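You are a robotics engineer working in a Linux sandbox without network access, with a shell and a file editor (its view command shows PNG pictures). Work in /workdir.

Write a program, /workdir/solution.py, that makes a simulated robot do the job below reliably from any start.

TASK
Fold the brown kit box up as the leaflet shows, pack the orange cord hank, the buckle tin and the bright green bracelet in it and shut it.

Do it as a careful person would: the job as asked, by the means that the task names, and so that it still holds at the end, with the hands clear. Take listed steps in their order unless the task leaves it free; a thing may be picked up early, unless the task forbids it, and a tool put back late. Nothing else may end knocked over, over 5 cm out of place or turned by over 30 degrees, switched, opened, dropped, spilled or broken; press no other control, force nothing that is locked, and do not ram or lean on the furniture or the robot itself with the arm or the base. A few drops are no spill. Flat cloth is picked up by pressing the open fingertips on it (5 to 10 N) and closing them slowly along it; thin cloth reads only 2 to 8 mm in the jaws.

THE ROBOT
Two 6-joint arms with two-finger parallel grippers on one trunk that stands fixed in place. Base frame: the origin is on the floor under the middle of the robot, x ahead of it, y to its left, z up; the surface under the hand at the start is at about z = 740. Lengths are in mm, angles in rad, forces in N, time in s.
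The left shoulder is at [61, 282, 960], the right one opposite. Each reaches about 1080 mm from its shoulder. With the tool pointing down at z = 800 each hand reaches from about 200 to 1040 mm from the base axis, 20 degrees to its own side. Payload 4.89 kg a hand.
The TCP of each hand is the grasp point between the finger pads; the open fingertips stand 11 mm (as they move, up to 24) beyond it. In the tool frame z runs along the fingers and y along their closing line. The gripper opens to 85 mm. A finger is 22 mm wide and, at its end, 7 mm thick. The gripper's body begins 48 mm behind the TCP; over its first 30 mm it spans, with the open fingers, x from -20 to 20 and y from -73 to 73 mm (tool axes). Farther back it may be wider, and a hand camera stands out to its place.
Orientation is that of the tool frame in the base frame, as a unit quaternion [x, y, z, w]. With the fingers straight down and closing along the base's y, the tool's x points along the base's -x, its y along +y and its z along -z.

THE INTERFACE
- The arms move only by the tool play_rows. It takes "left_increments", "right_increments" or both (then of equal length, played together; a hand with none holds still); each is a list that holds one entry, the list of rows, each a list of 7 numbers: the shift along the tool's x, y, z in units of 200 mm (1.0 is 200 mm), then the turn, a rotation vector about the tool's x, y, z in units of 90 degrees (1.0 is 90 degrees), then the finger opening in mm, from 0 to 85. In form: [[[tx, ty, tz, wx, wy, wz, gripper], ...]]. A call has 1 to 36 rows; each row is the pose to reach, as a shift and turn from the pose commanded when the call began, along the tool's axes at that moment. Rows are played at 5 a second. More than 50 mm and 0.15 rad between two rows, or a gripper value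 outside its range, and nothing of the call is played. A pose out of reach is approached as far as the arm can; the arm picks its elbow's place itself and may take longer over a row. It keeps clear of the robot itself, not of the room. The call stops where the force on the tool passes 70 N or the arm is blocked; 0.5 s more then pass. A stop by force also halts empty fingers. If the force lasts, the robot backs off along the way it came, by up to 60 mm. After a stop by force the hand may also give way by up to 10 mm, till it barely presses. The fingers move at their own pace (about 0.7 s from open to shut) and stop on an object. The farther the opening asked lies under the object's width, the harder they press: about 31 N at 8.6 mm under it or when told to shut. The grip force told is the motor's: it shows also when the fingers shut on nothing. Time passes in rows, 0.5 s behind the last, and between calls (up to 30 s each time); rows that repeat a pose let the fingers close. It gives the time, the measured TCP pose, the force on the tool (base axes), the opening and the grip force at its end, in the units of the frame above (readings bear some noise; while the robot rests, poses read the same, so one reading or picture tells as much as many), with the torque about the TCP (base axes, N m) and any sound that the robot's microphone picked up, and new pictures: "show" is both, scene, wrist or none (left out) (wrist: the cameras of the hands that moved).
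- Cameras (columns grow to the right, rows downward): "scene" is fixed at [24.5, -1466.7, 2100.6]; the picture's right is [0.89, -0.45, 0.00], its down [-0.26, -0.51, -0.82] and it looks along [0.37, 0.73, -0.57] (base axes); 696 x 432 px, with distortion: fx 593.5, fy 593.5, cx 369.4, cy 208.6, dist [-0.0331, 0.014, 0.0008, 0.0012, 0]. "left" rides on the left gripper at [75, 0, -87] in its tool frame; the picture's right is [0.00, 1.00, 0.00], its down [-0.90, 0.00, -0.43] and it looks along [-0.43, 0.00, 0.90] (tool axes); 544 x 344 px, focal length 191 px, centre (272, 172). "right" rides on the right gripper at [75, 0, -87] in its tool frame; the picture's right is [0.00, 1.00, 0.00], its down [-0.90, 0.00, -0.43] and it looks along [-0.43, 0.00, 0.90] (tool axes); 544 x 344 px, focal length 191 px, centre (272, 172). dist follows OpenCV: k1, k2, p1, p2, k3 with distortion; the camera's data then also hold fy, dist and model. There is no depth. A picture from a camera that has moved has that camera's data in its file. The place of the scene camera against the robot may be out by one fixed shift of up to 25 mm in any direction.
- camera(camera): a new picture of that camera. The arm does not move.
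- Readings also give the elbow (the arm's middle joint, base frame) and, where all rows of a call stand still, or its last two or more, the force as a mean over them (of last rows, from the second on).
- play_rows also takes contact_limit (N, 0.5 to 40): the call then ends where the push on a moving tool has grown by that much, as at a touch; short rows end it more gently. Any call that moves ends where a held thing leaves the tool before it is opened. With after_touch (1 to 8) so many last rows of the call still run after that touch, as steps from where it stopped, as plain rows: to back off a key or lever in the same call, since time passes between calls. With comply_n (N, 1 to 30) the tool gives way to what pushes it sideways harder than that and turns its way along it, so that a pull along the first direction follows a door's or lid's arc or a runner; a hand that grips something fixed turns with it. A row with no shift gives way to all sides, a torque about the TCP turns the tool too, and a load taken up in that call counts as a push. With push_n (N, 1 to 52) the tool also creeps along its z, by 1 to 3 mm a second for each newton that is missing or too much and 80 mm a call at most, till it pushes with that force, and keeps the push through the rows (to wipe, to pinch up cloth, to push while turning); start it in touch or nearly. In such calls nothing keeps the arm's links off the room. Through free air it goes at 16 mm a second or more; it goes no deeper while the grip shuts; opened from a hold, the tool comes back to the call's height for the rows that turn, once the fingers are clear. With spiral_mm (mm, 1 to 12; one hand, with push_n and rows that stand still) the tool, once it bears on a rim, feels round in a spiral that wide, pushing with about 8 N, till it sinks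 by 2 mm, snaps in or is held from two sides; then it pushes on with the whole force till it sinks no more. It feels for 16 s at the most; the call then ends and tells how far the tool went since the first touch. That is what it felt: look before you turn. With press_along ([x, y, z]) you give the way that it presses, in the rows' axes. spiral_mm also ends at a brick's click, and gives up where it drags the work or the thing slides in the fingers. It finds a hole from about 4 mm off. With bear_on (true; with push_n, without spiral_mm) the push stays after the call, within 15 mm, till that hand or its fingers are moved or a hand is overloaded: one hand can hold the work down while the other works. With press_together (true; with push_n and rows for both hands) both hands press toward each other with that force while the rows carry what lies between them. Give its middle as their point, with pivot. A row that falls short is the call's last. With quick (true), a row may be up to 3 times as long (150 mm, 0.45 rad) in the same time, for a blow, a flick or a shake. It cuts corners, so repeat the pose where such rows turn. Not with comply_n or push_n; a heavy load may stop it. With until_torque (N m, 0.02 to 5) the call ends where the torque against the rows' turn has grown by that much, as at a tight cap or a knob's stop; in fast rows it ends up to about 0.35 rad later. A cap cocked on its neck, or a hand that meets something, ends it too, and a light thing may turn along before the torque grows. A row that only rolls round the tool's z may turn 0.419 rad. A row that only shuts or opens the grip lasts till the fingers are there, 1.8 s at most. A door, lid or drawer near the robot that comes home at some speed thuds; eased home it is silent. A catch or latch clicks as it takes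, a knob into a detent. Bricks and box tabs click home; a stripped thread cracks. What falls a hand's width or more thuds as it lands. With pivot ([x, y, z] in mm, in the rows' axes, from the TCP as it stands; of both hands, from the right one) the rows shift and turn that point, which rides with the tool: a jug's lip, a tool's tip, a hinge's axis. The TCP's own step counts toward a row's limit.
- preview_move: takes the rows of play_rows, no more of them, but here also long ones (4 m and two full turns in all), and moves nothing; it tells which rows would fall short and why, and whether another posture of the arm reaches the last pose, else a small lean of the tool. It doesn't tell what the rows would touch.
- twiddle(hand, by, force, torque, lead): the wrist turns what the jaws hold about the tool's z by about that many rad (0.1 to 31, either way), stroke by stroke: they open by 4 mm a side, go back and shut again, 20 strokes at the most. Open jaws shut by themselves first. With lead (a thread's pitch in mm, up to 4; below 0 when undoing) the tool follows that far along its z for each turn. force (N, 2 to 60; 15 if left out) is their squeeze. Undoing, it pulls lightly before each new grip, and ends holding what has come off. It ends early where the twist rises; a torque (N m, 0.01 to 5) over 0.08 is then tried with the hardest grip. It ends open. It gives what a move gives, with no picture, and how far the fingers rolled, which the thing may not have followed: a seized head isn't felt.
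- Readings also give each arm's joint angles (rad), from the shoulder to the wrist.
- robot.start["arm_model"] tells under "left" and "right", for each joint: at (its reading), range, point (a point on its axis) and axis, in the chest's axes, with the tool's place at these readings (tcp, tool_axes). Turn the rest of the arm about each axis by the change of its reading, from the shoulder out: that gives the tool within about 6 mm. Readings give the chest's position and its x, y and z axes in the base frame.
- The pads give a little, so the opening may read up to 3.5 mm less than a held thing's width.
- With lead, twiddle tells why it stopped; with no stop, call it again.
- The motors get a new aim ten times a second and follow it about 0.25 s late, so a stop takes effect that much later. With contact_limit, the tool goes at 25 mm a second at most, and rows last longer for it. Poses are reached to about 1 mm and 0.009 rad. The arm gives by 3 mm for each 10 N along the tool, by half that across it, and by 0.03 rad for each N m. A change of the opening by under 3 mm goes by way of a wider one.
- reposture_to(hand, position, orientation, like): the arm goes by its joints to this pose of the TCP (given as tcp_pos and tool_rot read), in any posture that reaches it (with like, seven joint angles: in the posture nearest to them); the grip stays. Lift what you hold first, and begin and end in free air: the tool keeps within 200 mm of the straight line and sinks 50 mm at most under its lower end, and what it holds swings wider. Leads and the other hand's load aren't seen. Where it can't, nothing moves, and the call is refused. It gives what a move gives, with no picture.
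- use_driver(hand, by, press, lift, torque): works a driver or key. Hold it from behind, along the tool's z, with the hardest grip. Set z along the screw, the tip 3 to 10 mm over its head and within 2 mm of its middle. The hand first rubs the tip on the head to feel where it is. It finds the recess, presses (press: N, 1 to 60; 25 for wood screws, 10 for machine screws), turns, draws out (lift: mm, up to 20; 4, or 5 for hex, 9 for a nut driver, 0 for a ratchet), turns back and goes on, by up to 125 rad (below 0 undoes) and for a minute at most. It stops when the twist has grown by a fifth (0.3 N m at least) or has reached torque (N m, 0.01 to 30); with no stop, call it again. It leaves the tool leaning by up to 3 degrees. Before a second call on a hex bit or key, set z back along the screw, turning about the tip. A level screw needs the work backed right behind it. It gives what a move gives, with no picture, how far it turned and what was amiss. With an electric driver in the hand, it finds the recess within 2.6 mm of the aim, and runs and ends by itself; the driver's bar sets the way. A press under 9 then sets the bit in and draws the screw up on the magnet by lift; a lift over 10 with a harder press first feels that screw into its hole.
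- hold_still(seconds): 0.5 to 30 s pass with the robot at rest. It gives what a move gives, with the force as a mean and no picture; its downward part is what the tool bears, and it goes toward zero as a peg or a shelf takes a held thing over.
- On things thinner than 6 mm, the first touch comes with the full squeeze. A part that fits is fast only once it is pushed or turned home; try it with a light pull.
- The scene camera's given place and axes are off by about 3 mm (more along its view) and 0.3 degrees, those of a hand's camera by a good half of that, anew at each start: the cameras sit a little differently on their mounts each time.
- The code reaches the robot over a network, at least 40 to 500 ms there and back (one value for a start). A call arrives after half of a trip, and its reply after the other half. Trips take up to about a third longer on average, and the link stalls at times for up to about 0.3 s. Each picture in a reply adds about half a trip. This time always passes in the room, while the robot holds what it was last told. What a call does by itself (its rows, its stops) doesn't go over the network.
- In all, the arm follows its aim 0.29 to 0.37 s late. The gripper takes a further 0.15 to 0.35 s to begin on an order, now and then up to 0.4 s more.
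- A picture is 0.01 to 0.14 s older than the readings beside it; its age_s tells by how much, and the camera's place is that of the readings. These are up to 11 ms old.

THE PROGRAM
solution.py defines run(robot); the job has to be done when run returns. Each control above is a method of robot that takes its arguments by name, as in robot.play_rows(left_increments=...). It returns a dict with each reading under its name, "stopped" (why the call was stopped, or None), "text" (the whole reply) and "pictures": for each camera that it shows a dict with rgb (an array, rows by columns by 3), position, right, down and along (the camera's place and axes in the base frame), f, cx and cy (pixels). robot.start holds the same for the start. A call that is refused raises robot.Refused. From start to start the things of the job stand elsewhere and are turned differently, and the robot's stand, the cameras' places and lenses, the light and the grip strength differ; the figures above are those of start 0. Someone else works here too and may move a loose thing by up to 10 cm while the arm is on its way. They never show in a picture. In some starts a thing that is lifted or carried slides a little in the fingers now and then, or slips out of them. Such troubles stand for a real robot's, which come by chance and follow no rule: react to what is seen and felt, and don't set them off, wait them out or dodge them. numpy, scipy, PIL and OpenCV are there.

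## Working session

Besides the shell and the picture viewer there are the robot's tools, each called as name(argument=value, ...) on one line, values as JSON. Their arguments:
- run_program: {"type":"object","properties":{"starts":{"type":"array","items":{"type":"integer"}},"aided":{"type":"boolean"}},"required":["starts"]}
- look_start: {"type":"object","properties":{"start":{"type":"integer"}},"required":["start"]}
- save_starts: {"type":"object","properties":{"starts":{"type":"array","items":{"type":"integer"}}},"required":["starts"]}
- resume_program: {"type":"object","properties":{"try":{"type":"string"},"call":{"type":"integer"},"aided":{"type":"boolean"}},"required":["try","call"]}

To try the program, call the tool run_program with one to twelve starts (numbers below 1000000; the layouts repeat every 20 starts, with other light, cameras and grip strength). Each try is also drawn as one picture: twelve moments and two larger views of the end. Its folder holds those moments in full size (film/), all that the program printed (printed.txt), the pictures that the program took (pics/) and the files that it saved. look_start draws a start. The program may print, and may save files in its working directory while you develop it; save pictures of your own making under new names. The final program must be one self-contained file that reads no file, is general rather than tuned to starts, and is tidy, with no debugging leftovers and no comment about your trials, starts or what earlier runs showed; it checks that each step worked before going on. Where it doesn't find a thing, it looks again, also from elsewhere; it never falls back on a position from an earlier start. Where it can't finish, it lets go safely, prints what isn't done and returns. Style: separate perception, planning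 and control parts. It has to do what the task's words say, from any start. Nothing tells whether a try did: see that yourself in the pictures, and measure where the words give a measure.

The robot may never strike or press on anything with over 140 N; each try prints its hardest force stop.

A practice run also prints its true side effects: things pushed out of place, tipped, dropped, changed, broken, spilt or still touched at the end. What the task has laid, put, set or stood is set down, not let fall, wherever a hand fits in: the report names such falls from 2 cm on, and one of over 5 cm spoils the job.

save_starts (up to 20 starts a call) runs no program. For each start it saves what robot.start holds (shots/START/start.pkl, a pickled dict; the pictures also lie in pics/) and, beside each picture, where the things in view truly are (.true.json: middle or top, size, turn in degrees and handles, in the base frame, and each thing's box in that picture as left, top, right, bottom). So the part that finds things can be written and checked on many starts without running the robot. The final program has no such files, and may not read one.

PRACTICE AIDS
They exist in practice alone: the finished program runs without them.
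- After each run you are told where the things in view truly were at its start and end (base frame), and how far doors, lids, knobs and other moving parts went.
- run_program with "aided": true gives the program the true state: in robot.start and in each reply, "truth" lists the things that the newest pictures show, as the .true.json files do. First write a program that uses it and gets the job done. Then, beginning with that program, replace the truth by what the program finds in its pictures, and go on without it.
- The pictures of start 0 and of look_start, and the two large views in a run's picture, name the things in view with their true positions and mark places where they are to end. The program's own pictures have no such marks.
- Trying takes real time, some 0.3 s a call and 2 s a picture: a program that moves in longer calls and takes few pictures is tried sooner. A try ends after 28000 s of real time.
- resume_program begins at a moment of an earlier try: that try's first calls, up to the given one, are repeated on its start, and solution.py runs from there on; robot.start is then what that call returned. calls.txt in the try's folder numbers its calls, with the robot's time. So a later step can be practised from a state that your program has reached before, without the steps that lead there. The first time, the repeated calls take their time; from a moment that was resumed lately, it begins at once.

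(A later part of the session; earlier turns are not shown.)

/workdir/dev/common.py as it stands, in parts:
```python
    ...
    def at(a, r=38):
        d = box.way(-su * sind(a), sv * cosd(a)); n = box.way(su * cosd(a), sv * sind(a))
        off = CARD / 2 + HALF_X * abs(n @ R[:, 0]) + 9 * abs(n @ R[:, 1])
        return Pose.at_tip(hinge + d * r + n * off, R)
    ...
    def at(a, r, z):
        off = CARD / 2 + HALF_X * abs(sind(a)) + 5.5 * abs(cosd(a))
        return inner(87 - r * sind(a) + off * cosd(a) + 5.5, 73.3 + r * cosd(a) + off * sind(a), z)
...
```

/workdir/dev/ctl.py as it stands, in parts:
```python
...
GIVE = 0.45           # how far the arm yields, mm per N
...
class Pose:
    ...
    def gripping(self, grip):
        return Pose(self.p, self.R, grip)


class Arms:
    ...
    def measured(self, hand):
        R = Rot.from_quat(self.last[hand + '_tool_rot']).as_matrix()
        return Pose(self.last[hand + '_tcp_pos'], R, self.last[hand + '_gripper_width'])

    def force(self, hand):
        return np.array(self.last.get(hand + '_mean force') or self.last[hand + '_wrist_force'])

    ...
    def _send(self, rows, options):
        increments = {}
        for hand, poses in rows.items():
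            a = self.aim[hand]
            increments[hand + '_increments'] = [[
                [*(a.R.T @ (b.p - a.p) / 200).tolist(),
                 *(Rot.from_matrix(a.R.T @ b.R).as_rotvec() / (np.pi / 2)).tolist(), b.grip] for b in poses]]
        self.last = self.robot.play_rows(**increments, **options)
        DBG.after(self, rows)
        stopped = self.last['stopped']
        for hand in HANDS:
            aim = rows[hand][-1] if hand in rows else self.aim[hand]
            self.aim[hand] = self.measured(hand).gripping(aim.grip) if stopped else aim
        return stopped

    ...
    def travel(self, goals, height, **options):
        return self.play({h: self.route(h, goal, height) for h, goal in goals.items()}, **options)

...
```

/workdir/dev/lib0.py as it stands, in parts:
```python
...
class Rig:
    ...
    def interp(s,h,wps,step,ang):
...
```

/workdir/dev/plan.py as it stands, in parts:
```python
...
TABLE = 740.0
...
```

```bash
cd /workdir; cat dev/dbg.py dev/plan.py; cat dev/common.py
```

```text
np.set_printoptions(precision=1, suppress=True, linewidth=200)
class DBG:
    T = {}; n = 0; now = {}
    @staticmethod
    def after(arms, chunk):
        o = arms.last; DBG.n += 1
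        head = ' '.join(l for l in o['text'].split('clock:')[0].strip().split('\n') if 'joints allow' not in l)
        tail = [l for l in o['text'].split('\n') if 'sound' in l or 'heard' in l or 'click' in l]
        if head or tail or o['stopped']: print('   >>', DBG.n, head[:200], tail, (o['stopped'] or '')[:110])
        DBG.seen(o, 0)
    @staticmethod
    def seen(o, k=1):
        DBG.n += k
        if o.get('truth'):
            DBG.now = {t['name'].replace('brown kit box ', '').replace('brown kit box', 'box'): t for t in o['truth']}
            DBG.T.update(DBG.now)
    @staticmethod
    def rep(arms, tag, box=None):
        s = ''
        for h in HANDS:
            m = arms.measured(h); F = arms.force(h); e = m.p - arms.aim[h].p; t = m.tip
            if box is not None: t, F, e = box.local(t), box.axes.T @ F, box.axes.T @ e
            s += f' | {h[0]} tip{t} e{e} F{F} w{arms.width(h)}'
        print(f'#{DBG.n} {tag} t{arms.last["clock"]}' + s)
    @staticmethod
    def ang(tag=''):
        sh = lambda k: ''.join(w[0] for w in k.split()) if len(k.split()) > 2 else k
        print(f'#{DBG.n} {tag}', {sh(k): t['now'] for k, t in DBG.now.items() if 'now' in t and abs(t['now']) > 2}, [(t['centre'], t['yaw'], t['tilt']) for k, t in DBG.now.items() if k == 'box'])
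CARD = 3.0
TABLE = 740.0
class Box:
    """The box's frame: u across it away from the robot, v from the front wall to the lid, z up from the table."""
    def __init__(self, centre, heading, table):
        self.origin = np.array([centre[0], centre[1], table], float)
        self.heading = heading                      # of v, degrees
        self.flip = 1 if sind(heading) > 0 else -1
        v = np.array([cosd(heading), sind(heading), 0.0])
        self.axes = np.column_stack([self.flip * np.cross(v, UP), v, UP])
        self.front, self.back = ('right', 'left') if self.flip > 0 else ('left', 'right')
    def point(self, u, v, z=0.0): return self.origin + self.axes @ [u, v, z]
    def way(self, u, v, z=0.0): return self.axes @ [u, v, z]
    def local(self, p): return (np.asarray(p) - self.origin) @ self.axes
    def tool(self, azimuth, lean=0.0, sway=0.0):
        d = self.way(cosd(azimuth), sind(azimuth))
        return tool_axes(np.degrees(np.arctan2(d[1], d[0])), lean, sway * self.flip)

class Crease:
    """A fold line lying flat: `at` is a point on it, `out` the heading of its flap (box frame)."""
    def __init__(self, box, at, out, length):
        self.box, self.length, self.heading = box, length, out
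        self.hinge = box.point(*at, CARD / 2)
        self.out = box.way(cosd(out), sind(out))
    def point(self, radius, angle, off=0.0):
        """A point `radius` along the flap folded by `angle`, `off` outside its middle plane."""
        return self.hinge + self.out * (radius * cosd(angle) + off * sind(angle)) + UP * (radius * sind(angle) - off * cosd(angle))
    def finger(self, contact, lean=0.0):
        """The shut fingers, camera outward, with their leading edge at `contact`."""
        R = self.box.tool(self.heading, lean)
        return Pose.at_tip(contact + HALF_X * R[:, 0], R)
def truebox(arms, cam):
    arms.look(cam); b = DBG.T['box']; 
    yaw = b['yaw']
    if 'lid' in DBG.now and 'front wall' in DBG.now and abs(DBG.now['lid']['now'])<2 and abs(DBG.now['front wall']['now'])<2:
        d = np.array(DBG.now['lid']['centre']) - DBG.now['front wall']['centre']; yaw = np.degrees(np.arctan2(d[1], d[0])) - 90
    return Box(b['centre'], yaw + 90, TABLE)

def pressing(pose, newtons):
    return pose.moved(-UP * GIVE * newtons)

def holder(box, hand, u, v, z=CARD, lean=28):
    R = box.tool(90 if hand == box.front else 270, -lean)
    return Pose.at_tip(box.point(u, v, z) - HALF_X * R[:, 0] * -1 + 0, R) 

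def hold(arms, box, hand, u, v, newtons=40):
    p = holder(box, hand, u, v)
    arms.travel({hand: p.moved(UP * 15)}, TABLE + 110)
    arms.move(hand, p.moved(UP * 3), pressing(p, newtons), step=4, rest=2)
    arms.bear({hand: UP * newtons})
    DBG.rep(arms, 'hold', box)

def park(box, hand):
    s = 1 if hand == 'left' else -1
    return Pose([620, 330 * s, 980], tool_axes(180))

def drag(arms, box, target):
    def spots(b): return {b.front: holder(b, b.front, 0, -100, lean=15), b.back: holder(b, b.back, 0, 230, lean=15)}
    s = spots(box)
    arms.travel({h: p.moved(UP * 15) for h, p in s.items()}, TABLE + 110)
    arms.play({h: [p.moved(UP * 3), pressing(p, 20)] for h, p in s.items()}, step=4, rest=2); DBG.rep(arms, 'press', box)
    n = 16
    steps = [spots(Box(box.origin + (target.origin - box.origin) * i / n, box.heading + wrap(target.heading - box.heading) * i / n, TABLE)) for i in range(1, n + 1)]
    arms.play({h: [pressing(q[h], 20) for q in steps] for h in s}, rest=2); DBG.rep(arms, 'dragged', target)
    arms.play({h: [steps[-1][h].moved(UP * 10), steps[-1][h].moved(UP * 150)] for h in s}, step=20)

def lift(arms, hand, c, to=58, push=15.0, below=0.7):
    edge = c.point(c.length, 0, CARD / 2 + below)
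    arms.travel({hand: c.finger(edge + c.out * 9 + UP * 12)}, TABLE + 110)
    arms.move(hand, c.finger(edge + c.out * 7), c.finger(edge + c.out * 4), step=4)
    DBG.rep(arms, 'table', c.box)
    bite = push * 0.4
    for _ in range(3):
        arms.move(hand, c.finger(edge - c.out * bite), step=3, rest=3)
        f = arms.force(hand) @ c.out; DBG.rep(arms, 'bite %.1f' % bite, c.box)
        if abs(f - push) < 2.5: break
        bite += np.clip((push - f) * 0.4, -3, 3)
    arms.move(hand, *[c.finger(c.point(c.length - bite, a, CARD / 2) - UP * below) for a in np.linspace(0, to, 11)[1:]], show='wrist')
    DBG.rep(arms, 'lifted', c.box); DBG.ang()
    arms.move(hand, c.finger(c.point(c.length + 12, to, 0)), c.finger(c.point(c.length + 12, 25, 0)), step=10, show='wrist'); DBG.ang('free')

def overfold(arms, hand, c, start, to, height):
    low = c.point(c.length, start, CARD / 2)
    drop = c.length * sind(72) + CARD / 2 - height
    path = [c.finger(c.point(c.length + 8, 0, -3))]
    for a in np.linspace(start, 72, 5):
        p = c.point(c.length, a, CARD / 2) - UP * drop; p[2] = max(p[2], c.box.origin[2] + 4)
        path.append(c.finger(p))
    for a in np.linspace(90, to, 5):
        r = (height - CARD / 2 + CARD / 2 * cosd(a)) / sind(a)
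        path.append(c.finger(c.point(min(r, c.length - 9), a, CARD / 2)))
    arms.move(hand, *path, step=8, rest=2, show='wrist'); DBG.rep(arms, 'over', c.box); DBG.ang()
    arms.move(hand, path[-1].moved(c.out * 20 + UP * 12), c.finger(c.point(25, 0, -height - 12)), c.finger(c.point(25, 0, -90)), step=15, show='wrist'); DBG.ang('free')

def ear(arms, hand, box, su, sv, to=128, side=84):
    R = box.tool(90 * sv)
    z = 24; lean_out = (z + 8) / np.tan(np.radians(side))
    hinge = box.point(su * (86.5 + lean_out), sv * 73.3, z)
    def at(a, r=38):
        d = box.way(-su * sind(a), sv * cosd(a)); n = box.way(su * cosd(a), sv * sind(a))
        off = CARD / 2 + HALF_X * abs(n @ R[:, 0]) + 9 * abs(n @ R[:, 1])
        return Pose.at_tip(hinge + d * r + n * off, R)
    arms.travel({hand: at(-55)}, TABLE + 75)
    arms.move(hand, *[at(a) for a in np.linspace(-45, to, 14)], rest=2, show='wrist'); DBG.rep(arms, 'ear', box); DBG.ang()
    arms.move(hand, *[at(a) for a in np.linspace(to, 45, 5)], at(45).moved(UP * 60), show='wrist'); DBG.ang('free')

def resync(arms, hand):
    m=arms.measured(hand); F=arms.force(hand)
    if np.linalg.norm(F)>5:
        arms.move(hand, m.moved(UP*30).gripping(0), step=10); arms.aim[hand]=arms.measured(hand).gripping(0)
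def reach_of(opening):
    s = sind(-5.4) + opening / 2 / 57.15
    return TIP - 57.15 * (cosd(5.4) - np.sqrt(1 - s * s))
def pinch(box, outer, inner):
    outer, inner = np.array(outer, float), np.array(inner, float)
    d = inner - outer; s = float(np.linalg.norm(d)); lam = np.degrees(np.arctan2(d[1], d[0]))
    R = box.tool(180, 0, lam)
    mid = box.point(0, *(outer + inner) / 2)
    return Pose(mid - reach_of(s) * R[:, 2], R, s)
def inner_point(phi, r):
    a2=min(phi,90)
    h = np.array([-76.5 + 6.8 * sind(a2), 48.5 + 6.8 * cosd(a2)])
    return h + r * np.array([sind(phi), cosd(phi)]) + 1.5 * np.array([-cosd(phi), sind(phi)])
def overfold2(arms, hand, c, start, to, radius, dwell=10):
    path = [c.finger(c.point(c.length + 8, 0, -3))]
    drop = c.length * sind(72) - 0.62 * radius
    for a in np.linspace(start, 72, 5):
        p = c.point(c.length, a, CARD / 2) - UP * drop; p[2] = max(p[2], c.box.origin[2] + 4)
        path.append(c.finger(p))
    path.append(c.finger(c.point(0.65 * radius, 90, CARD / 2)))
    path += [c.finger(c.point(np.interp(a, [90, 130], [0.65 * radius, radius]), a, CARD / 2)) for a in np.linspace(105, to, 7)]
    arms.move(hand, *path, step=8, rest=dwell, show='wrist'); DBG.rep(arms, 'over', c.box); DBG.ang()
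    arms.move(hand, *[c.finger(c.point(radius, a, CARD / 2)) for a in np.linspace(to, 110, 4)], c.finger(c.point(radius, 70, CARD)), c.finger(c.point(radius, 70, CARD) + UP * 60), step=15, show='wrist'); DBG.ang('free')
def hold2(arms, box, hand, u, v, newtons, lean=35, height=110):
    p = holder(box, hand, u, v, lean=lean)
    arms.travel({hand: p.moved(UP * 15)}, TABLE + height)
    arms.move(hand, p.moved(UP * 3), pressing(p, newtons), step=4, rest=2); arms.bear({hand: UP * newtons})
def front_roll(arms, box):
    F,L=box.front,box.back
    def see(tag):
        DBG.rep(arms,tag,box); arms.look(L); DBG.ang()
    c = Crease(box, (0, -76.5), 270, 98.5)
    edge = c.point(c.length, 0, CARD / 2 + 0.7)
    arms.travel({F: c.finger(edge + c.out * 9 + UP * 12)}, TABLE + 110)
    arms.move(F, c.finger(edge + c.out * 7), c.finger(edge + c.out * 4), step=4)
    bite=3.6
    arms.move(F, c.finger(edge - c.out * bite), step=3, rest=3); DBG.rep(arms,'bite',box)
    path=[c.finger(c.point(c.length - bite, a, CARD / 2) - UP * 0.7) for a in np.linspace(0, 40, 9)[1:]]
    path+=[c.finger(box.point(0,v,z)) for v,z in ((-135,64),(-110,66),(-80,66))]
    arms.move(F,*path,step=12,rest=2); see('lifted')
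    arms.move(F,c.finger(box.point(0,-175,66)),step=25)
    up=inner_point(70,30)+[-3,0]; lo=np.array([-82,27.])
    a=pinch(box,lo+[-110,-12],up+[-110,-12])
    arms.travel({F:a},TABLE+60)
    arms.move(F,pinch(box,lo+[-50,-10],up+[-50,-10]),pinch(box,lo+[-20,-4],up+[-20,-4]),pinch(box,lo,up),step=10,insist=True); see('c')
    for phi,r,z,v in ((90,32,24,-81),(120,33,20,-80),(150,33,18,-79),(180,33,15,-78)):
        st=arms.move(F,pinch(box,[v,z],inner_point(phi,r)),step=4,turn=0.06,rest=2,insist=True); see('phi %d'%phi)
        if st or np.linalg.norm(arms.force(F))>30: break
    else:
        arms.move(F,arms.aim[F].gripping(0),rest=3,insist=True); see('squeeze'); print(arms.last['text'][:200])
        arms.move(F,arms.aim[F].gripping(25),rest=3,insist=True); see('open')
    arms.move(F,arms.aim[F].moved(UP*80),insist=True); see('off')
def overfold3(arms, hand, c, start, to, radius, dwell=0.0):
    path = [c.finger(c.point(c.length + 8, 0, -3))] if start < 45 else []
    if start < 45:
        drop = c.length * sind(72) - 0.62 * radius
        for a in np.linspace(start, 72, 5):
            p = c.point(c.length, a, CARD / 2) - UP * drop; p[2] = max(p[2], c.box.origin[2] + 4)
            path.append(c.finger(p))
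    else:
        arms.travel({hand: c.finger(c.point(radius + 6, 40, CARD / 2))}, TABLE + 70)
    path.append(c.finger(c.point(0.65 * radius, 90, CARD / 2)))
    path += [c.finger(c.point(np.interp(a, [90, 130], [0.65 * radius, radius]), a, CARD / 2)) for a in np.linspace(105, to, 7)]
    arms.move(hand, *path, step=8, rest=1)
    for _ in range(3):
        e = path[-1].p - arms.measured(hand).p
        if abs(e[2]) < 0.7: break
        arms.move(hand, arms.aim[hand].moved(1.2 * e), rest=1)
    if dwell: arms.robot.hold_still(seconds=dwell); DBG.n += 1
    DBG.rep(arms, 'over', c.box); arms.look(hand); DBG.ang()
    arms.move(hand, *[c.finger(c.point(radius, a, CARD / 2)) for a in np.linspace(to, 110, 4)], c.finger(c.point(radius, 70, CARD)), c.finger(c.point(radius, 70, CARD) + UP * 60), step=15, show='wrist'); DBG.ang('free')

def ear2(arms, hand, box, su, sv, gap=12, wide=62):
    R = box.tool(90 * sv)
    def inner(u, v, z, opening=wide):
        """pose with the inner finger's pad face at |u|"""
        return Pose(box.point(su * (u + opening / 2), sv * v, z + reach_of(opening)), R, opening)
    def at(a, r, z):
        off = CARD / 2 + HALF_X * abs(sind(a)) + 5.5 * abs(cosd(a))
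        return inner(87 - r * sind(a) + off * cosd(a) + 5.5, 73.3 + r * cosd(a) + off * sind(a), z)
    arms.travel({hand: at(-55, 40, 14)}, TABLE + 75)
    sweep = [at(a, np.interp(a, [30, 130], [40, 34]), np.interp(a, [45, 110], [14, 30])) for a in np.linspace(-45, 120, 12)]
    sweep.append(inner(52, 48, 30))
    st = arms.move(hand, *sweep, step=10, contact_limit=12, insist=True, show='wrist'); DBG.rep(arms, 'ear', box); DBG.ang()
    arms.move(hand, *[inner(np.interp(o, [gap, 35, wide], [88 - gap, 56, 52]), 48, 26, o) for o in (50, 35, 22, gap)], step=4, rest=5, insist=True, show='wrist'); DBG.rep(arms, 'squeezed', box); DBG.ang()
    arms.move(hand, inner(60, 48, 26, 40), inner(60, 48, 26, 40), inner(56, 56, 40, 40), inner(56, 64, 75, 40), step=8, insist=True, show='wrist'); DBG.ang('free')

def pinch2(box, upper, s, lam):
    upper = np.array(upper, float)
    return pinch(box, upper - s * np.array([cosd(lam), sind(lam)]), upper)
def ear2(arms, hand, box, su, sv, gap=14, wide=62, dwell=3):
    R = box.tool(90 * sv)
    def inner(u, v, z, opening=wide):
        return Pose(box.point(su * (u + opening / 2), sv * v, z + reach_of(opening)), R, opening)
    def at(a, r, z, sway):
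        off = CARD / 2 + HALF_X * abs(sind(a)) + 7 * abs(cosd(a))
        return Pose.at_tip(box.point(su * (87 - r * sind(a) + off * cosd(a)), sv * (73.3 + r * cosd(a) + off * sind(a)), z), box.tool(90 * sv, 0, -su * sv * sway))
    arms.travel({hand: at(-55, 40, 11, 22)}, TABLE + 75)
    sweep = [at(a, 40, np.interp(a, [40, 100], [11, 24]), np.interp(a, [40, 85], [22, 0])) for a in np.linspace(-45, 85, 10)]
    st = arms.move(hand, *sweep, step=10, contact_limit=12, insist=True, show='wrist'); DBG.rep(arms, 'ear', box); DBG.ang()
    if st: 
        arms.move(hand, arms.aim[hand].moved(UP*70)); return
    arms.move(hand, inner(48, 89, 24, 20), inner(48, 89, 24, 40), inner(48, 89, 24), inner(48, 89, 24), inner(48, 89, 24), inner(50, 70, 30), inner(52, 48, 30), step=10, insist=True)
    arms.move(hand, *[inner(np.interp(o, [gap, 35, wide], [87.5 - gap, 56, 52]), 48, 26, o) for o in (50, 35, 22, gap)], step=4, rest=5*dwell, insist=True, show='wrist'); DBG.rep(arms, 'squeezed', box); DBG.ang()
    arms.move(hand, arms.aim[hand].moved(UP*30), arms.aim[hand].moved(UP*70), step=12, insist=True, show='wrist'); DBG.ang('free')

def bite_edge(arms, hand, c, push, below=0.7):
    edge = c.point(c.length, 0, CARD / 2 + below)
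    arms.travel({hand: c.finger(edge + c.out * 9 + UP * 12)}, TABLE + 110)
    arms.move(hand, c.finger(edge + c.out * 7), c.finger(edge + c.out * 4), step=4)
    bite = push * 0.4
    for _ in range(3):
        arms.move(hand, c.finger(edge - c.out * bite), step=3, rest=3)
        f = arms.force(hand) @ c.out; DBG.rep(arms, 'bite %.1f' % bite, c.box)
        if abs(f - push) < 2.5: break
        bite += np.clip((push - f) * 0.4, -3, 3)
    return bite

def front_roll(arms, box):
    F,L=box.front,box.back
    def see(tag):
        DBG.rep(arms,tag,box); arms.look(L); DBG.ang()
    c = Crease(box, (0, -76.5), 270, 98.5)
    bite = bite_edge(arms, F, c, 10)
    path=[c.finger(c.point(c.length - bite, a, CARD / 2) - UP * 0.7) for a in np.linspace(0, 50, 9)[1:]]
    path+=[c.finger(box.point(0,v,z)) for v,z in ((-115,78),(-82,80))]
    arms.move(F,*path,step=12,rest=2); see('lifted')
    arms.move(F,c.finger(box.point(0,-185,80)),step=25); see('free')
    arms.travel({F:pinch2(box,(-185,46),30,45)},TABLE+60)
    arms.move(F,pinch2(box,(-135,54),30,45),pinch2(box,(-102,70),45,45),pinch2(box,(-82,78),52,45),step=10,insist=True); see('up')
    arms.move(F,pinch2(box,inner_point(30,26),52,45),pinch2(box,inner_point(60,28),52,45),step=8,insist=True); see('60')
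    for phi,r,z,v in ((90,32,24,-80),(120,33,20,-79),(150,33,18,-79),(180,33,15,-78)):
        st=arms.move(F,pinch(box,[v,z],inner_point(phi,r)),step=4,turn=0.06,rest=2,insist=True); see('phi %d'%phi)
        if st or np.linalg.norm(arms.force(F))>30: break
    else:
        arms.move(F,arms.aim[F].gripping(0),rest=3,insist=True); see('squeeze'); print(arms.last['text'][:200])
        arms.move(F,arms.aim[F].gripping(25),rest=3,insist=True); see('open')
    arms.move(F,arms.aim[F].moved(UP*80),insist=True); see('off')
def roll_in(arms, box):
    F,L=box.front,box.back
    def see(tag):
        DBG.rep(arms,tag,box); arms.look(L); DBG.ang()
    up=np.array([-45,62.5]); lo=np.array([-82,27.])
    arms.travel({F:pinch(box,lo+[-110,-12],up+[-110,-12])},TABLE+100)
    path=[pinch(box,lo+d,up+d) for d in ([-50,-10],[-20,-4],[0,0])]
    arms.move(F,*path,step=10,insist=True)
    path=[pinch(box,[v,z],inner_point(phi,r)) for phi,r,z,v in ((90,32,24,-80),(120,33,20,-79),(150,33,16,-79))]
    arms.move(F,*path,step=4,turn=0.06,rest=2,insist=True); see('150')
    for s,z in ((22,15),(16,18),(10,21),(0,24)):
        arms.move(F,pinch(box,[-78-max(0,10-s)*0,z],[-78+max(s,10),z]).gripping(s),step=1.5,rest=1,insist=True); see('s%d'%s)
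    arms.move(F,arms.aim[F].moved(-UP*6),step=1.5,rest=1,insist=True); see('down')
    arms.move(F,arms.aim[F].gripping(30),rest=3,insist=True); see('open')
    arms.move(F,arms.aim[F].moved(UP*80),insist=True); see('off')
def front_lift(arms, box):
    F,L=box.front,box.back
    c = Crease(box, (0, -76.5), 270, 98.5)
    bite = bite_edge(arms, F, c, 10)
    path=[c.finger(c.point(c.length - bite, a, CARD / 2) - UP * 0.7) for a in np.linspace(0, 55, 9)[1:]]
    path+=[c.finger(box.point(0,v,z)) for v,z in ((-110,80),(-78,78))]
    arms.move(F,*path,step=12,rest=5); DBG.rep(arms,'lifted',box); arms.look(L); DBG.ang()
    arms.move(F,c.finger(box.point(0,-185,80)),step=25)

def close_lid(arms, box):
    F,L=box.front,box.back
    def see(tag):
        DBG.rep(arms,tag,box); arms.look(F); DBG.ang()
    R=box.tool(90,-35)
    p=Pose.at_tip(box.point(0,-75,50)+HALF_X*R[:,0],R)
    arms.travel({F:p.moved(UP*15)},TABLE+110)
    arms.move(F,p.moved(UP*3),pressing(p,20),step=4,rest=2); arms.bear({F:UP*20}); see('hold')
    c=Crease(box,(0,76.5),90,191.6)
    bite=bite_edge(arms,L,c,7)
    arms.move(L,*[c.finger(c.point(c.length-bite,a,CARD/2)-UP*0.7) for a in np.linspace(0,65,12)[1:]],step=15,show='wrist'); see('lift65')
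    arms.move(L,c.finger(box.point(0,110,172)),c.finger(box.point(0,70,170)),step=15,rest=5,show='wrist'); see('upright')
    def arc(al,r=122): return c.finger(box.point(0,76.5-r*cosd(al)+1.5*sind(al),48.7+r*sind(al)+1.5*cosd(al)))
    for al in (60,40,30,20,12,6,0):
        st=arms.move(L,arc(al),step=10,contact_limit=10,rest=2); see('lid %d'%al)
        if st: break
    arms.move(L,arms.aim[L].moved(-UP*3),step=2,rest=20); see('press')
    arms.move(L,arms.aim[L].moved(UP*10),arms.aim[L].moved(UP*100),step=10,rest=2); see('off')
    arms.move(F,arms.aim[F].moved(UP*40+box.way(0,-30)),arms.aim[F].moved(UP*120+box.way(0,-120)),step=15,rest=10); see('free')
```

```bash
cd /workdir; cat dev/e9.py; echo ------; cat dev/e10.py; echo ------; cat dev/e11.py; echo -----; cat dev/kin.py; cat dev/mk.sh dev/out.sh
```

```text
def run(robot):
    arms = Arms(robot); DBG.seen(robot.start, 0)
    b = DBG.T['box']; box = Box(b['centre'], b['yaw'] + 90, TABLE)
    for _ in range(3):
        drag(arms, box, Box([678, 0], 90 * box.flip, TABLE))
        box = truebox(arms, box.front); print(box.origin, box.heading)
        if abs(box.origin[0]-678)<8 and abs(wrap(box.heading-90*box.flip))<3: break
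    F, L = box.front, box.back
    arms.travel({L: park(box, L)}, TABLE + 110)
    hold2(arms, box, F, 0, -28, 40)
    for su in (-1, 1):
        c = Crease(box, (su * 86.5, 30), 90 - 90 * su, 47)
        lift(arms, L, c, below=3 if su<0 else 0.7)
        overfold2(arms, L, Crease(box, (su * 86.5, 40), 90 - 90 * su, 47), 28, 164, 36)
    for su in (1, -1): ear(arms, L, box, su, 1, side=90)
    arms.travel({F: park(box, F)}, TABLE + 110)
    hold2(arms, box, L, 0, 62, 30)
    for su in (1, -1): ear(arms, F, box, su, -1, side=90)
    arms.look(L); DBG.ang()
    front_roll(arms, box)
------
def run(robot):
    arms = Arms(robot); box = Box([680,-0.5], 90.2, TABLE); F,L=box.front,box.back
    resync(arms,F); hold2(arms, box, F, 0, -28, 40, height=40)
    overfold3(arms, L, Crease(box, (86.5, 40), 0, 47), 80, 152, 36, 6)
    overfold3(arms, L, Crease(box, (-86.5, 40), 180, 47), 80, 152, 36, 6)
    for su in (1, -1): ear2(arms, L, box, su, 1)
    arms.travel({F: park(box, F)}, TABLE + 110)
    hold2(arms, box, L, 0, 50, 30)
    box=truebox(arms,L); box=Box(box.origin,90.3,TABLE); print(box.origin)
    for su in (1, -1): ear2(arms, F, box, su, -1)
    arms.look(L); DBG.ang()
    front_roll(arms, box)
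------
def run(robot):
    arms = Arms(robot); box = Box([682,-0.3], 90.4, TABLE); F,L=box.front,box.back
    resync(arms,L); hold2(arms, box, L, 0, 50, 30, height=40)
    for su in (1, -1): ear2(arms, F, box, su, -1)
    front_lift(arms, box)
    roll_in(arms, box)
    if DBG.now['front wall']['now']<80: return
    arms.travel({L: park(box, L)}, TABLE + 130)
    hold2(arms, box, F, 0, 155, 40, lean=33, height=130)
    for su in (-1, 1):
        lift(arms, L, Crease(box, (su * 82, 205), 90 - 90 * su, 39), below=3 if su<0 else 0.7)
        overfold3(arms, L, Crease(box, (su * 82, 220), 90 - 90 * su, 39), 28, 157, 30, 6)
    c=Crease(box,(0,266.6),90,39.4)
    lift(arms,L,c); overfold3(arms,L,c,28,167,30,6)
    arms.travel({L: park(box, L)}, TABLE + 130)
    close_lid(arms,box)
-----
import numpy as np,pickle
from scipy.spatial.transform import Rotation as Rot
M=pickle.load(open('/workdir/shots/0/start.pkl','rb'))['arm_model']
IDX=[0,1,3,4,5,6]
def fk(h,q):
    m=M[h]; R=np.eye(3); t=np.zeros(3); P=[];A=[]
    for i in IDX:
        p=R@np.array(m['point'][i])+t; a=R@np.array(m['axis'][i]); a/=np.linalg.norm(a); P.append(p);A.append(a)
        Q=Rot.from_rotvec(a*(q[i]-m['at'][i])).as_matrix(); R=Q@R; t=Q@(t-p)+p
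    o=np.array([0,0,960.])
    return R@np.array(m['tcp'])+t+o,R@np.array(m['tool_axes']).T,np.array(P)+o,np.array(A)
def ik(h,p,R,q=None):
    q=np.array(M[h]['at'] if q is None else q,float); rg=np.array(M[h]['range'])
    for it in range(200):
        p0,R0,P,A=fk(h,q); e=np.r_[(p-p0)/300,Rot.from_matrix(R@R0.T).as_rotvec()]
        if np.linalg.norm(e)<1e-4: return q,True
        J=np.vstack([np.cross(A,p0-P).T/300,A.T]); d=J.T@np.linalg.solve(J@J.T+1e-3*np.eye(6),e)
        d*=min(1,0.2/np.abs(d).max()); q[IDX]+=d; q=np.clip(q,rg[:,0],rg[:,1])
    return q,False
def frame(z,x):
    z=np.array(z,float); z/=np.linalg.norm(z); x=np.array(x,float); x=x-z*(x@z); x/=np.linalg.norm(x); return np.column_stack([x,np.cross(z,x),z])
if __name__=='__main__':
    np.set_printoptions(precision=2,suppress=True)
    for lean,az in ((0,0),(15,0),(30,0),(20,180),(35,180),(45,180),(35,-90),(50,-90),(20,90),(35,90)):
        top=np.array([np.sin(np.radians(lean))*np.cos(np.radians(az)),np.sin(np.radians(lean))*np.sin(np.radians(az)),np.cos(np.radians(lean))])
        R=frame(-top,[-1,0,0]); s=''
        for y in (-300,-200,-100,0,100,200):
            q=None
            for x in range(500,1250,10):
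                q,ok=ik('right',np.array([x,y,745.])+24*top,R,q)
                if not ok or q[3]<0.25: break
            s+=' y%d:%d'%(y,x-10)
        print('lean',lean,'az',az,s)
#!/bin/bash
cd /workdir/dev; cat "$@" > ../solution.py; python3 -m py_compile ../solution.py; date
#!/bin/bash
cd /workdir; date; d=$(ls -d runs/* | tail -1); echo $d; cat $d/printed.txt
```

View /workdir/start0/pics/000_scene.png

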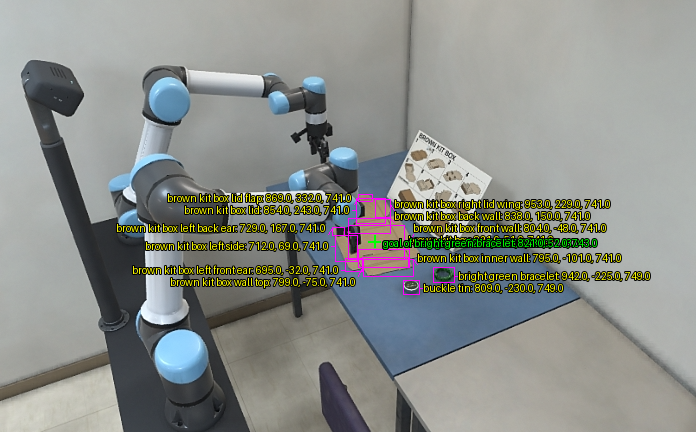

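```bash
cd /workdir; ls runs tmp shots/0 shots/0/pics; cat runs/016*/printed.txt | head -30; cat runs/018*/printed.txt | head -60; cat shots/0/pics/*left.true.json | head -c 3500
```

```text
runs:
002_start0
003_start9
004_start0
005_start9
006_start4
007_start4
008_start4
009_start4
010_start4
011_start4
012_start4
013_start4
014_start4
015_start4
016_start4
017_start4
018_start4

shots/0:
pics
start.pkl

shots/0/pics:
000_left.json
000_left.png
000_left.true.json
000_right.json
000_right.png
000_right.true.json
000_scene.json
000_scene.png
000_scene.true.json

tmp:
a.png
all0.png
all12.png
all16.png
all4.png
all8.png
geo.py
l0.png
s0.png
#6 ear t288.1 | l tip[-0.3 41.4  8.5] e[ 2.3  0.4 12.8] F[ 0.3  1.5 29.1] w0.0 | r tip[ 44.3 -86.7  86.3] e[-4.2  3.3 65.5] F[ 0.1  0.5 -0.2] w0.0
#6  {'lbe': 93.7, 'rbe': 93.2, 'rfe': 40.7, 'left side': 90.2, 'right side': 91.7, 'lfe': 41.7} [([682.0, 0.0, 741.0], 0.0, 0)]
#8 squeezed t297.0 | l tip[-0.3 41.3  8.5] e[ 2.3  0.3 12.8] F[ 0.4  0.9 28.6] w0.0 | r tip[ 77.6 -46.   91.5] e[-3.2  2.2 65.3] F[-0.1 -0.   0. ] w13.7
#8  {'lbe': 93.7, 'rbe': 93.2, 'right side': 91.7, 'left side': 90.2, 'rfe': 40.7, 'lfe': 41.7} [([682.0, 0.0, 741.0], 0.0, 0)]
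#9 free {'lbe': 93.7, 'rbe': 93.2, 'left side': 90.2, 'right side': 91.7, 'lfe': 41.7, 'rfe': 40.7} [([682.0, 0.0, 741.0], 0.0, 0)]
#11 ear t307.4 | l tip[-0.3 41.3  8.5] e[ 2.3  0.3 12.8] F[-0.3  1.2 28.5] w0.0 | r tip[-52.4 -84.   84.1] e[-4.4  6.  63.4] F[ 0.3  1.2 -0.6] w0.0
#11  {'lbe': 93.7, 'rbe': 93.2, 'lfe': 41.7, 'left side': 90.2, 'right side': 91.6, 'rfe': 40.7} [([682.0, 0.0, 741.0], 0.0, 0)]
#13 squeezed t316.4 | l tip[-0.2 41.3  8.5] e[ 2.4  0.3 12.8] F[-0.6 -0.8 28.7] w0.0 | r tip[-83.2 -40.8  89. ] e[-2.9  7.5 62.8] F[ 0.2 -0.   0.2] w14.0
#13  {'lbe': 93.7, 'rbe': 93.2, 'left side': 90.2, 'right side': 91.6, 'lfe': 41.7, 'rfe': 40.7} [([682.0, 0.0, 741.0], 0.0, 0)]
#14 free {'lbe': 93.7, 'rbe': 93.2, 'left side': 90.1, 'right side': 91.6, 'lfe': 41.7, 'rfe': 40.7} [([682.0, 0.0, 741.0], 0.0, 0)]
#17 bite 4.0 t325.2 | l tip[-0.2 41.4  8.5] e[ 2.4  0.4 12.8] F[-0.5 -0.8 28.9] w0.0 | r tip[  -7.2 -178.1   64.1] e[-7.4  4.1 64.8] F[-0.  -0.   0.2] w0.1
#18 bite 7.0 t326.9 | l tip[-0.2 41.4  8.5] e[ 2.4  0.4 12.8] F[-0.7 -0.7 28.5] w0.0 | r tip[  -6.9 -175.2   64.8] e[-7.1  4.  65.5] F[-0.1 -0.1  0.2] w0.1
#19 bite 10.0 t328.5 | l tip[-0.2 41.4  8.5] e[ 2.4  0.4 12.8] F[-0.5 -0.7 28.9] w0.0 | r tip[  -6.5 -172.    64.1] e[-6.7  4.2 64.8] F[0.2 0.2 0.1] w0.1
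#20 lifted t332.9 | l tip[-0.2 41.4  8.5] e[ 2.4  0.4 12.8] F[-0.4 -0.8 28.7] w0.0 | r tip[ -4.7 -84.1 141.9] e[-4.9  5.1 63.9] F[-0.1  0.2  0. ] w0.1
#21  {'lbe': 93.7, 'rbe': 93.2, 'left side': 90.1, 'right side': 91.6, 'lfe': 41.7, 'rfe': 40.7} [([682.0, 0.0, 741.0], 0.0, 0)]
#25 150 t346.4 | l tip[-0.2 41.4  8.5] e[ 2.4  0.4 12.8] F[-0.5 -0.8 28.8] w0.0 | r tip[ -3.  -61.1  81.8] e[-3.4  4.4 63.9] F[ 0.  -0.1 -0.4] w27.7
#26  {'lbe': 93.7, 'rbe': 93.2, 'left side': 90.1, 'right side': 91.6, 'lfe': 41.7, 'rfe': 40.7} [([682.0, 0.0, 741.0], 0.0, 0)]
#27 s22 t348.3 | l tip[-0.2 41.4  8.5] e[ 2.4  0.4 12.8] F[-1.3 -0.3 29.1] w0.0 | r tip[ -3.4 -62.5  79.4] e[-3.6  4.6 64.4] F[-0.5  0.   0.1] w21.9
#28  {'lbe': 93.7, 'rbe': 93.2, 'left side': 90.1, 'right side': 91.6, 'lfe': 41.7, 'rfe': 40.7} [([682.0, 0.0, 741.0], 0.0, 0)]
#29 s16 t350.8 | l tip[-0.2 41.4  8.5] e[ 2.4  0.4 12.8] F[-0.6 -0.4 29. ] w0.0 | r tip[ -3.4 -66.   82.7] e[-3.8  4.1 64.5] F[-0.7  0.2 -0.9] w15.8
#30  {'lbe': 93.7, 'rbe': 93.2, 'left side': 90.1, 'right side': 91.6, 'lfe': 41.7, 'rfe': 40.7} [([682.0, 0.0, 741.0], 0.0, 0)]
#31 s10 t353.4 | l tip[-0.2 41.4  8.5] e[ 2.4  0.4 12.8] F[-0.9 -0.9 29.5] w0.0 | r tip[ -3.4 -68.7  85.5] e[-3.8  4.4 64.2] F[-0.5 -0.2  0. ] w10.0
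#32  {'lbe': 93.7, 'rbe': 93.2, 'left side': 90.1, 'right side': 91.6, 'lfe': 41.7, 'rfe': 40.7} [([682.0, 0.0, 741.0], 0.0, 0)]
#33 s0 t355.1 | l tip[-0.2 41.5  8.5] e[ 2.4  0.5 12.8] F[-0.2 -0.6 29.3] w0.0 | r tip[ -3.2 -68.   88. ] e[-3.6  5.1 63.7] F[-0.7 -0.3  0.1] w0.3
#34  {'lbe': 93.7, 'rbe': 93.2, 'left side': 90.1, 'right side': 91.6, 'lfe': 41.7, 'rfe': 40.7} [([682.0, 0.0, 741.0], 0.0, 0)]
#35 down t357.2 | l tip[-0.2 41.5  8.5] e[ 2.4  0.5 12.8] F[-1.  -1.  28.7] w0.0 | r tip[ -4.1 -68.7  82.4] e[-4.5  4.4 64.1] F[-0.3 -0.1 -0.1] w0.3
#36  {'lbe': 93.7, 'rbe': 93.2, 'left side': 90.1, 'right side': 91.6, 'lfe': 41.7, 'rfe': 40.7} [([682.0, 0.0, 741.0], 0.0, 0)]
#37 open t359.5 | l tip[-0.2 41.5  8.5] e[ 2.4  0.5 12.8] F[-0.1 -0.6 28.5] w0.0 | r tip[ -3.6 -68.5  82.5] e[-3.9  4.8 64.2] F[ 0.1  0.  -0.2] w29.9
#38  {'lbe': 93.7, 'rbe': 93.2, 'left side': 90.1, 'right side': 91.6, 'lfe': 41.6, 'rfe': 40.7} [([682.0, 0.0, 741.0], 0.0, 0)]
#39 off t361.0 | l tip[-0.1 41.5  8.5] e[ 2.5  0.5 12.8] F[ 0.2 -0.7 28.5] w0.0 | r tip[ -4.6 -68.1 163.7] e[-4.9  5.  65.4] F[ 0.5 -0.1 -0.7] w29.9
#0 start t273.3 | l tip[-0.3 39.9  8.9] e[0. 0. 0.] F[-0.8  0.9  5.7] w0.0 | r tip[ -2.4 -73.7 106.3] e[0. 0. 0.] F[-0.3 -0.   0.2] w24.9
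#5 held t282.1 | l tip[-0.2 41.5  8.4] e[ 2.9  0.9 13.8] F[ 0.8  0.5 28.7] w0.0 | r tip[ -2.7 -73.7 106.6] e[-0.3  0.   0.3] F[0.2 0.  0.2] w24.9
[ -2.4 -73.7 106.3] [-1. -0. -0.]
[125. -90.  75.] [-0. -1.  0.]
[125. -90.  11.] [-0. -1.  0.]
clock: 285.9
left_tcp_pos: [681.1, 55.2, 767.9]
left_tool_rot: [0.674, -0.672, 0.221, 0.211]
left_wrist_force: [0.6, -0.1, 28.9]
left_torque: [-0.12, 0.0, 0.0]
left_gripper_width: 0.0
left_finger_force: 13.4
left_joint angles: [0.141, 0.787, 0.0, 1.686, 2.594, 0.958, 1.756]
left_elbow: [358.4, 369.9, 1256.7]
right_tcp_pos: [816.5, -90.2, 775.9]
right_tool_rot: [0.696, -0.692, -0.133, 0.137]
right_wrist_force: [-0.7, -0.3, -0.8]
right_torque: [-0.04, 0.0, -0.03]
right_gripper_width: 0.0
right_finger_force: 19.1
right_joint angles: [0.225, 1.363, 0.0, 0.236, 1.222, 1.494, -1.367]
right_elbow: [464.0, -317.5, 1048.0]
right joints allow a turn about the tool's z of: [4.363, -1.571]
chest position: [-0.8, 0.0, 959.9]
chest axes: [[1.0, 0.0, 0.0007], [0.0, 1.0, 0.0], [-0.0007, 0.0, 1.0]]
stops so far: 2, the hardest at 84 N
{'stopped': None, 'clock': 285.9, 'left_tcp_pos': [681.1, 55.2, 767.9], 'left_tool_rot': [0.674, -0.672, 0.221, 0.211], 'left_wrist_force': [0.6, -0.1, 28.9], 'left_torque': [-0.12, 0.0, 0.0], 'left_gripper_width': 0.0, 'left_finger_force': 13.4, 'left_joint angles': [0.141, 0.787, 0.0, 1.686, 2.594, 0.958, 1.756], 'left_elbow': [358.4, 369.9, 1256.7], 'right_tcp_pos': [816.5, -90.2, 775.9], 'right_tool_rot': [0.696, -0.692, -0.133, 0.137], 'right_wrist_force': [-0.7, -0.3, -0.8], 'right_torque': [-0.04, 0.0, -0.03], 'right_gripper_width': 0.0, 'right_finger_force': 19.1, 'right_joint angles': [0.225, 1.363, 0.0, 0.236, 1.222, 1.494, -1.367], 'right_elbow': [464.0, -317.5, 1048.0], "right joints allow a turn about the tool's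 z of": [4.363, -1.571], 'chest position': [-0.8, 0.0, 959.9], 'chest axes': [[1.0, 0.0, 0.0007], [0.0, 1.0, 0.0], [-0.0007, 0.0, 1.0]], 'stops so far': '2, the hardest at 84 N', 'pictures': {}}
#6 there t285.9 | l tip[-0.3 41.5  8.4] e[ 2.8  0.9 13.8] F[ 0.6 -0.1 28.9] w0.0 | r tip[124.9 -90.9  13.7] e[-0.1 -0.8  2.6] F[-0.7 -0.3 -0.8] w0.0
{"time_s": 0.0, "things": [{"name": "brown kit box", "centre": [821.0, 51.0, 741.0], "size": [173.0, 153.0, 3.0], "yaw": -10.0, "tilt": 0, "foot_top_z": [740.0, 743.0], "box": [107, 131, 193, 215]}, {"name": "orange cord hank", "centre": [889.0, 453.0, 750.0], "size": [104.0, 29.0, 20.0], "yaw": -51.0, "tilt": 0, "foot_top_z": [740.0, 760.0], "box": [326, 193, 370, 225]}, {"name": "brown kit box inside", "top": [821.0, 52.0, 743.0], "size": [146.0, 116.0], "yaw": -10.0}, {"name": "buckle tin", "centre": [809.0, -230.0, 749.0], "size": [50.0, 50.0, 19.0], "yaw": 167.0, "tilt": 0, "foot_top_z": [740.0, 759.0], "box": [0, 163, 28, 189]}, {"name": "bright green bracelet", "centre": [942.0, -225.0, 749.0], "size": [70.0, 64.0, 18.0], "yaw": -32.0, "tilt": 0, "foot_top_z": [740.0, 758.0], "box": [27, 214, 64, 240]}, {"name": "brown kit box left lid wing", "centre": [756.0, 263.0, 741.0], "handles": [[745.0, 276.0, 741.0]], "moves": "turns", "axis": [0.17, 0.99, 0.0], "pivot": [773.0, 257.0, 741.0], "now": 0.0, "shut_open": [90.0, 0.0], "box": [221, 136, 288, 163]}, {"name": "brown kit box left back ear", "centre": [729.0, 167.0, 741.0], "handles": [[742.0, 186.0, 741.0]], "moves": "turns", "axis": [0.99, -0.17, 0.0], "pivot": [724.0, 141.0, 741.0], "now": 0.0, "shut_open": [90.0, 0.0], "box": [191, 121, 221, 148]}, {"name": "brown kit box lid", "centre": [854.0, 243.0, 741.0], "moves": "turns", "axis": [0.99, -0.17, 0.0], "pivot": [842.0,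 173.0, 741.0], "now": 0.0, "shut_open": [90.0, 0.0], "box": [214, 151, 292, 228]}, {"name": "brown kit box lid flap", "centre": [869.0, 332.0, 741.0], "handles": [[871.0, 344.0, 741.0]], "moves": "turns", "axis": [0.99, -0.17, 0.0], "pivot": [866.0, 313.0, 741.0], "now": 0.0, "shut_open": [90.0, 0.0], "box": [277, 166, 308, 226]}, {"name": "brown kit box back wall", "centre": [838.0, 150.0, 741.0], "moves": "turns", "axis": [0.99, -0.17, 0.0], "pivot": [834.0, 126.0, 741.0], "now": -0.0, "shut_open": [90.0, 0.0], "box": [193, 145, 219, 221]}, {"name": "brown kit box left front ear", "centre": [695.0, -32.0, 741.0], "handles": [[701.0, -56.0, 741.0]], "moves": "turns", "axis": [-0.99, 0.17, 0.0], "pivot": [699.0, -3.0, 741.0], "now": -0.0, "shut_open": [90.0, 0.0], "box": [68, 102, 108, 130]}, {"name": "brown kit box left side", "centre": [712.0, 69.0, 741.0], "moves": "turns", "axis": [0.17, 0.99, 0.0], "pivot": [736.0, 65.0, 741.0], "now": 0.0, "shut_open": [90.0, 0.0], "box": [103, 105, 192, 145]}, {"name": "brown kit box inner wall", "centre": [795.0, -101.0, 741.0], "handles": [[792.0, -116.0, 741.0]], "moves": "turns", "axis": [-0.99, 0.17, 0.0], "pivot": [799.0, -78.0, 741.0], "now": 0.0, "shut_open": [90.0, 0.0], "box": [50, 125, 96, 204]}, {"name": "brown kit box right lid wing", "centre": [953.0, 229.0, 741.0], "handles": [[967.0, 238.0, 741.0]], "moves": "turns", "axis": [-0.17, -0.99, 0.0], "pivot": [935.0, 229.0, 741.0], "now": 0.0, "shut_open": [90.0, 0.0], "box": [217, 220, 273, 239]}, {"name": "brown kit box wall top", "centre": [799.0, -75.0, 741.0], "moves": "turns", "axis": [-0.99, 0.17, 0.0], "pivot": [800.0, -71.0, 741.0], "now": -0.0, "shut_open": [90.0, 0.0], "box": [76, 128, 99, 205]}, {"name": "brown kit box front wall", "centre": [804.0, -48.0,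 741.0], "moves": "turns", "axis": [-0.99, 0.17, 0.0], "pivot": [808.0, -25.0, 741.0], "now": -0.0, "shut_open": [90.0, 0.0], "box": [79, 126, 122, 209]}]}
```

```bash
cd /workdir; ls runs/016*; tail -n +100 runs/016*/calls.txt | cut -c1-260 | head -20; echo; tail -n +100 runs/018*/calls.txt | cut -c1-260 | head; cat dev/e12.py; head -12 runs/017*/printed.txt
```

```text
calls.txt
film
film.png
pics
printed.txt
solution.py
100 273.7 s camera
101 275.0 s play_rows
102 272.0 s camera
103 273.6 s play_rows
104 275.0 s play_rows
105 277.8 s play_rows
106 279.3 s play_rows
107 282.8 s play_rows
108 288.1 s play_rows
109 291.8 s play_rows
110 297.0 s play_rows
111 299.4 s play_rows
112 302.1 s play_rows
113 307.4 s play_rows
114 311.1 s play_rows
115 316.4 s play_rows
116 318.7 s play_rows
117 321.4 s play_rows
118 323.2 s play_rows
119 325.2 s play_rows

100 273.7 s camera
101 275.0 s play_rows
102 272.0 s camera
103 273.3 s hold_still
104 274.7 s play_rows
105 276.4 s play_rows
106 279.2 s play_rows
107 280.6 s play_rows
108 282.1 s play_rows
109 285.9 s play_rows
def run(robot):
    arms = Arms(robot); box = Box([682,-0.3], 90.4, TABLE); F,L=box.front,box.back
    DBG.rep(arms,'start',box)
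    resync(arms,L); hold2(arms, box, L, 0, 50, 30, height=40)
    DBG.rep(arms,'held',box)
    goal=Pose.at_tip(box.point(125,-90,11), box.tool(270,0,22))
    for p in arms.route(F,goal,TABLE+75): print(box.local(p.tip), box.axes.T@p.R[:,0])
    arms.travel({F:goal},TABLE+75); print(arms.last['text']); print({k:v for k,v in arms.last.items() if k not in ('text','truth')}); DBG.rep(arms,'there',box)
#7 ear t290.8 | l tip[-0.2 41.5  8.4] e[ 2.8  0.9 13.8] F[ 0.8  0.5 27.8] w0.0 | r tip[ 44.5 -87.2  86.1] e[-4.2  2.8 65.4] F[0.2 0.4 0.5] w0.0
#7  {'lbe': 93.7, 'rbe': 93.2, 'rfe': 40.7, 'left side': 90.2, 'right side': 91.7, 'lfe': 41.7} [([682.0, 0.0, 741.0], 0.0, 0)]
#9 squeezed t300.0 | l tip[-0.2 41.5  8.4] e[ 2.8  0.9 13.8] F[ 0.7  0.4 28.4] w0.0 | r tip[ 77.8 -46.7  91.4] e[-2.9  1.4 65.2] F[ 0.1  0.  -0.1] w13.5
#9  {'lbe': 93.7, 'rbe': 93.2, 'left side': 90.2, 'right side': 91.7, 'rfe': 40.7, 'lfe': 41.7} [([682.0, 0.0, 741.0], 0.0, 0)]
#10 free {'lbe': 93.7, 'rbe': 93.2, 'left side': 90.2, 'right side': 91.7, 'lfe': 41.7, 'rfe': 40.7} [([682.0, 0.0, 741.0], 0.0, 0)]
#12 ear t310.3 | l tip[-0.2 41.5  8.4] e[ 2.8  0.9 13.8] F[-0.1  0.6 30.3] w0.0 | r tip[-52.9 -83.1  83.8] e[-5.  7. 63.] F[-0.6  0.3 -0.1] w0.0
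#12  {'lbe': 93.7, 'rbe': 93.2, 'lfe': 41.7, 'left side': 90.2, 'right side': 91.6, 'rfe': 40.7} [([682.0, 0.0, 741.0], 0.0, 0)]
#14 squeezed t319.3 | l tip[-0.2 41.4  8.4] e[ 2.8  0.8 13.8] F[ 0.1  0.9 30.7] w0.0 | r tip[-82.9 -40.7  89.3] e[-2.7  7.5 63.1] F[-0.1  0.2 -0. ] w14.1
#14  {'lbe': 93.7, 'rbe': 93.2, 'left side': 90.1, 'right side': 91.6, 'lfe': 41.7, 'rfe': 40.7} [([682.0, 0.0, 741.0], 0.0, 0)]
#15 free {'lbe': 93.7, 'rbe': 93.2, 'left side': 90.1, 'right side': 91.6, 'lfe': 41.7, 'rfe': 40.7} [([682.0, 0.0, 741.0], 0.0, 0)]
#18 bite 4.0 t328.3 | l tip[-0.2 41.4  8.4] e[ 2.8  0.8 13.8] F[ 0.1  0.4 30.4] w0.0 | r tip[  -7.1 -178.3   64.3] e[-7.3  3.8 65. ] F[-0.   0.1 -0.1] w0.2
#19 bite 7.0 t330.0 | l tip[-0.3 41.4  8.4] e[ 2.8  0.8 13.8] F[-0.   0.6 30.7] w0.0 | r tip[  -7.2 -175.3   64.3] e[-7.4  3.8 65. ] F[ 0.2  0.1 -0. ] w0.2
```

```bash
cd /workdir/dev; python3 - <<'E'
s=open('ctl.py').read()
s=s.replace("""            self.aim[hand] = self.measured(hand).gripping(aim.grip) if stopped else aim
""","""            now = self.measured(hand)
            fell_short = np.linalg.norm(now.p - aim.p) > 6 + 1.5 * GIVE * np.linalg.norm(self.force(hand))
            if fell_short and not stopped: print('   SHORT', hand, now.p - aim.p)
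            self.aim[hand] = now.gripping(aim.grip) if stopped or fell_short else aim
""")
open('ctl.py','w').write(s)
s=open('common.py').read()
s=s.replace("""    arms.travel({hand: at(-55, 40, 11, 22)}, TABLE + 75)
    sweep = [at(a, 40, np.interp(a, [40, 100], [11, 24]), np.interp(a, [40, 85], [22, 0])) for""","""    sw = 15 if su > 0 else 22
    arms.travel({hand: at(-55, 38, 12, sw)}, TABLE + 75)
    sweep = [at(a, np.interp(a, [-45, 20], [38, 40]), np.interp(a, [40, 100], [12, 24]), np.interp(a, [40, 85], [sw, 0])) for""")
open('common.py','w').write(s)
E
./mk.sh ctl.py dbg.py plan.py common.py e11.py
```

```text
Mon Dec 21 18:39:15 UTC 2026
```

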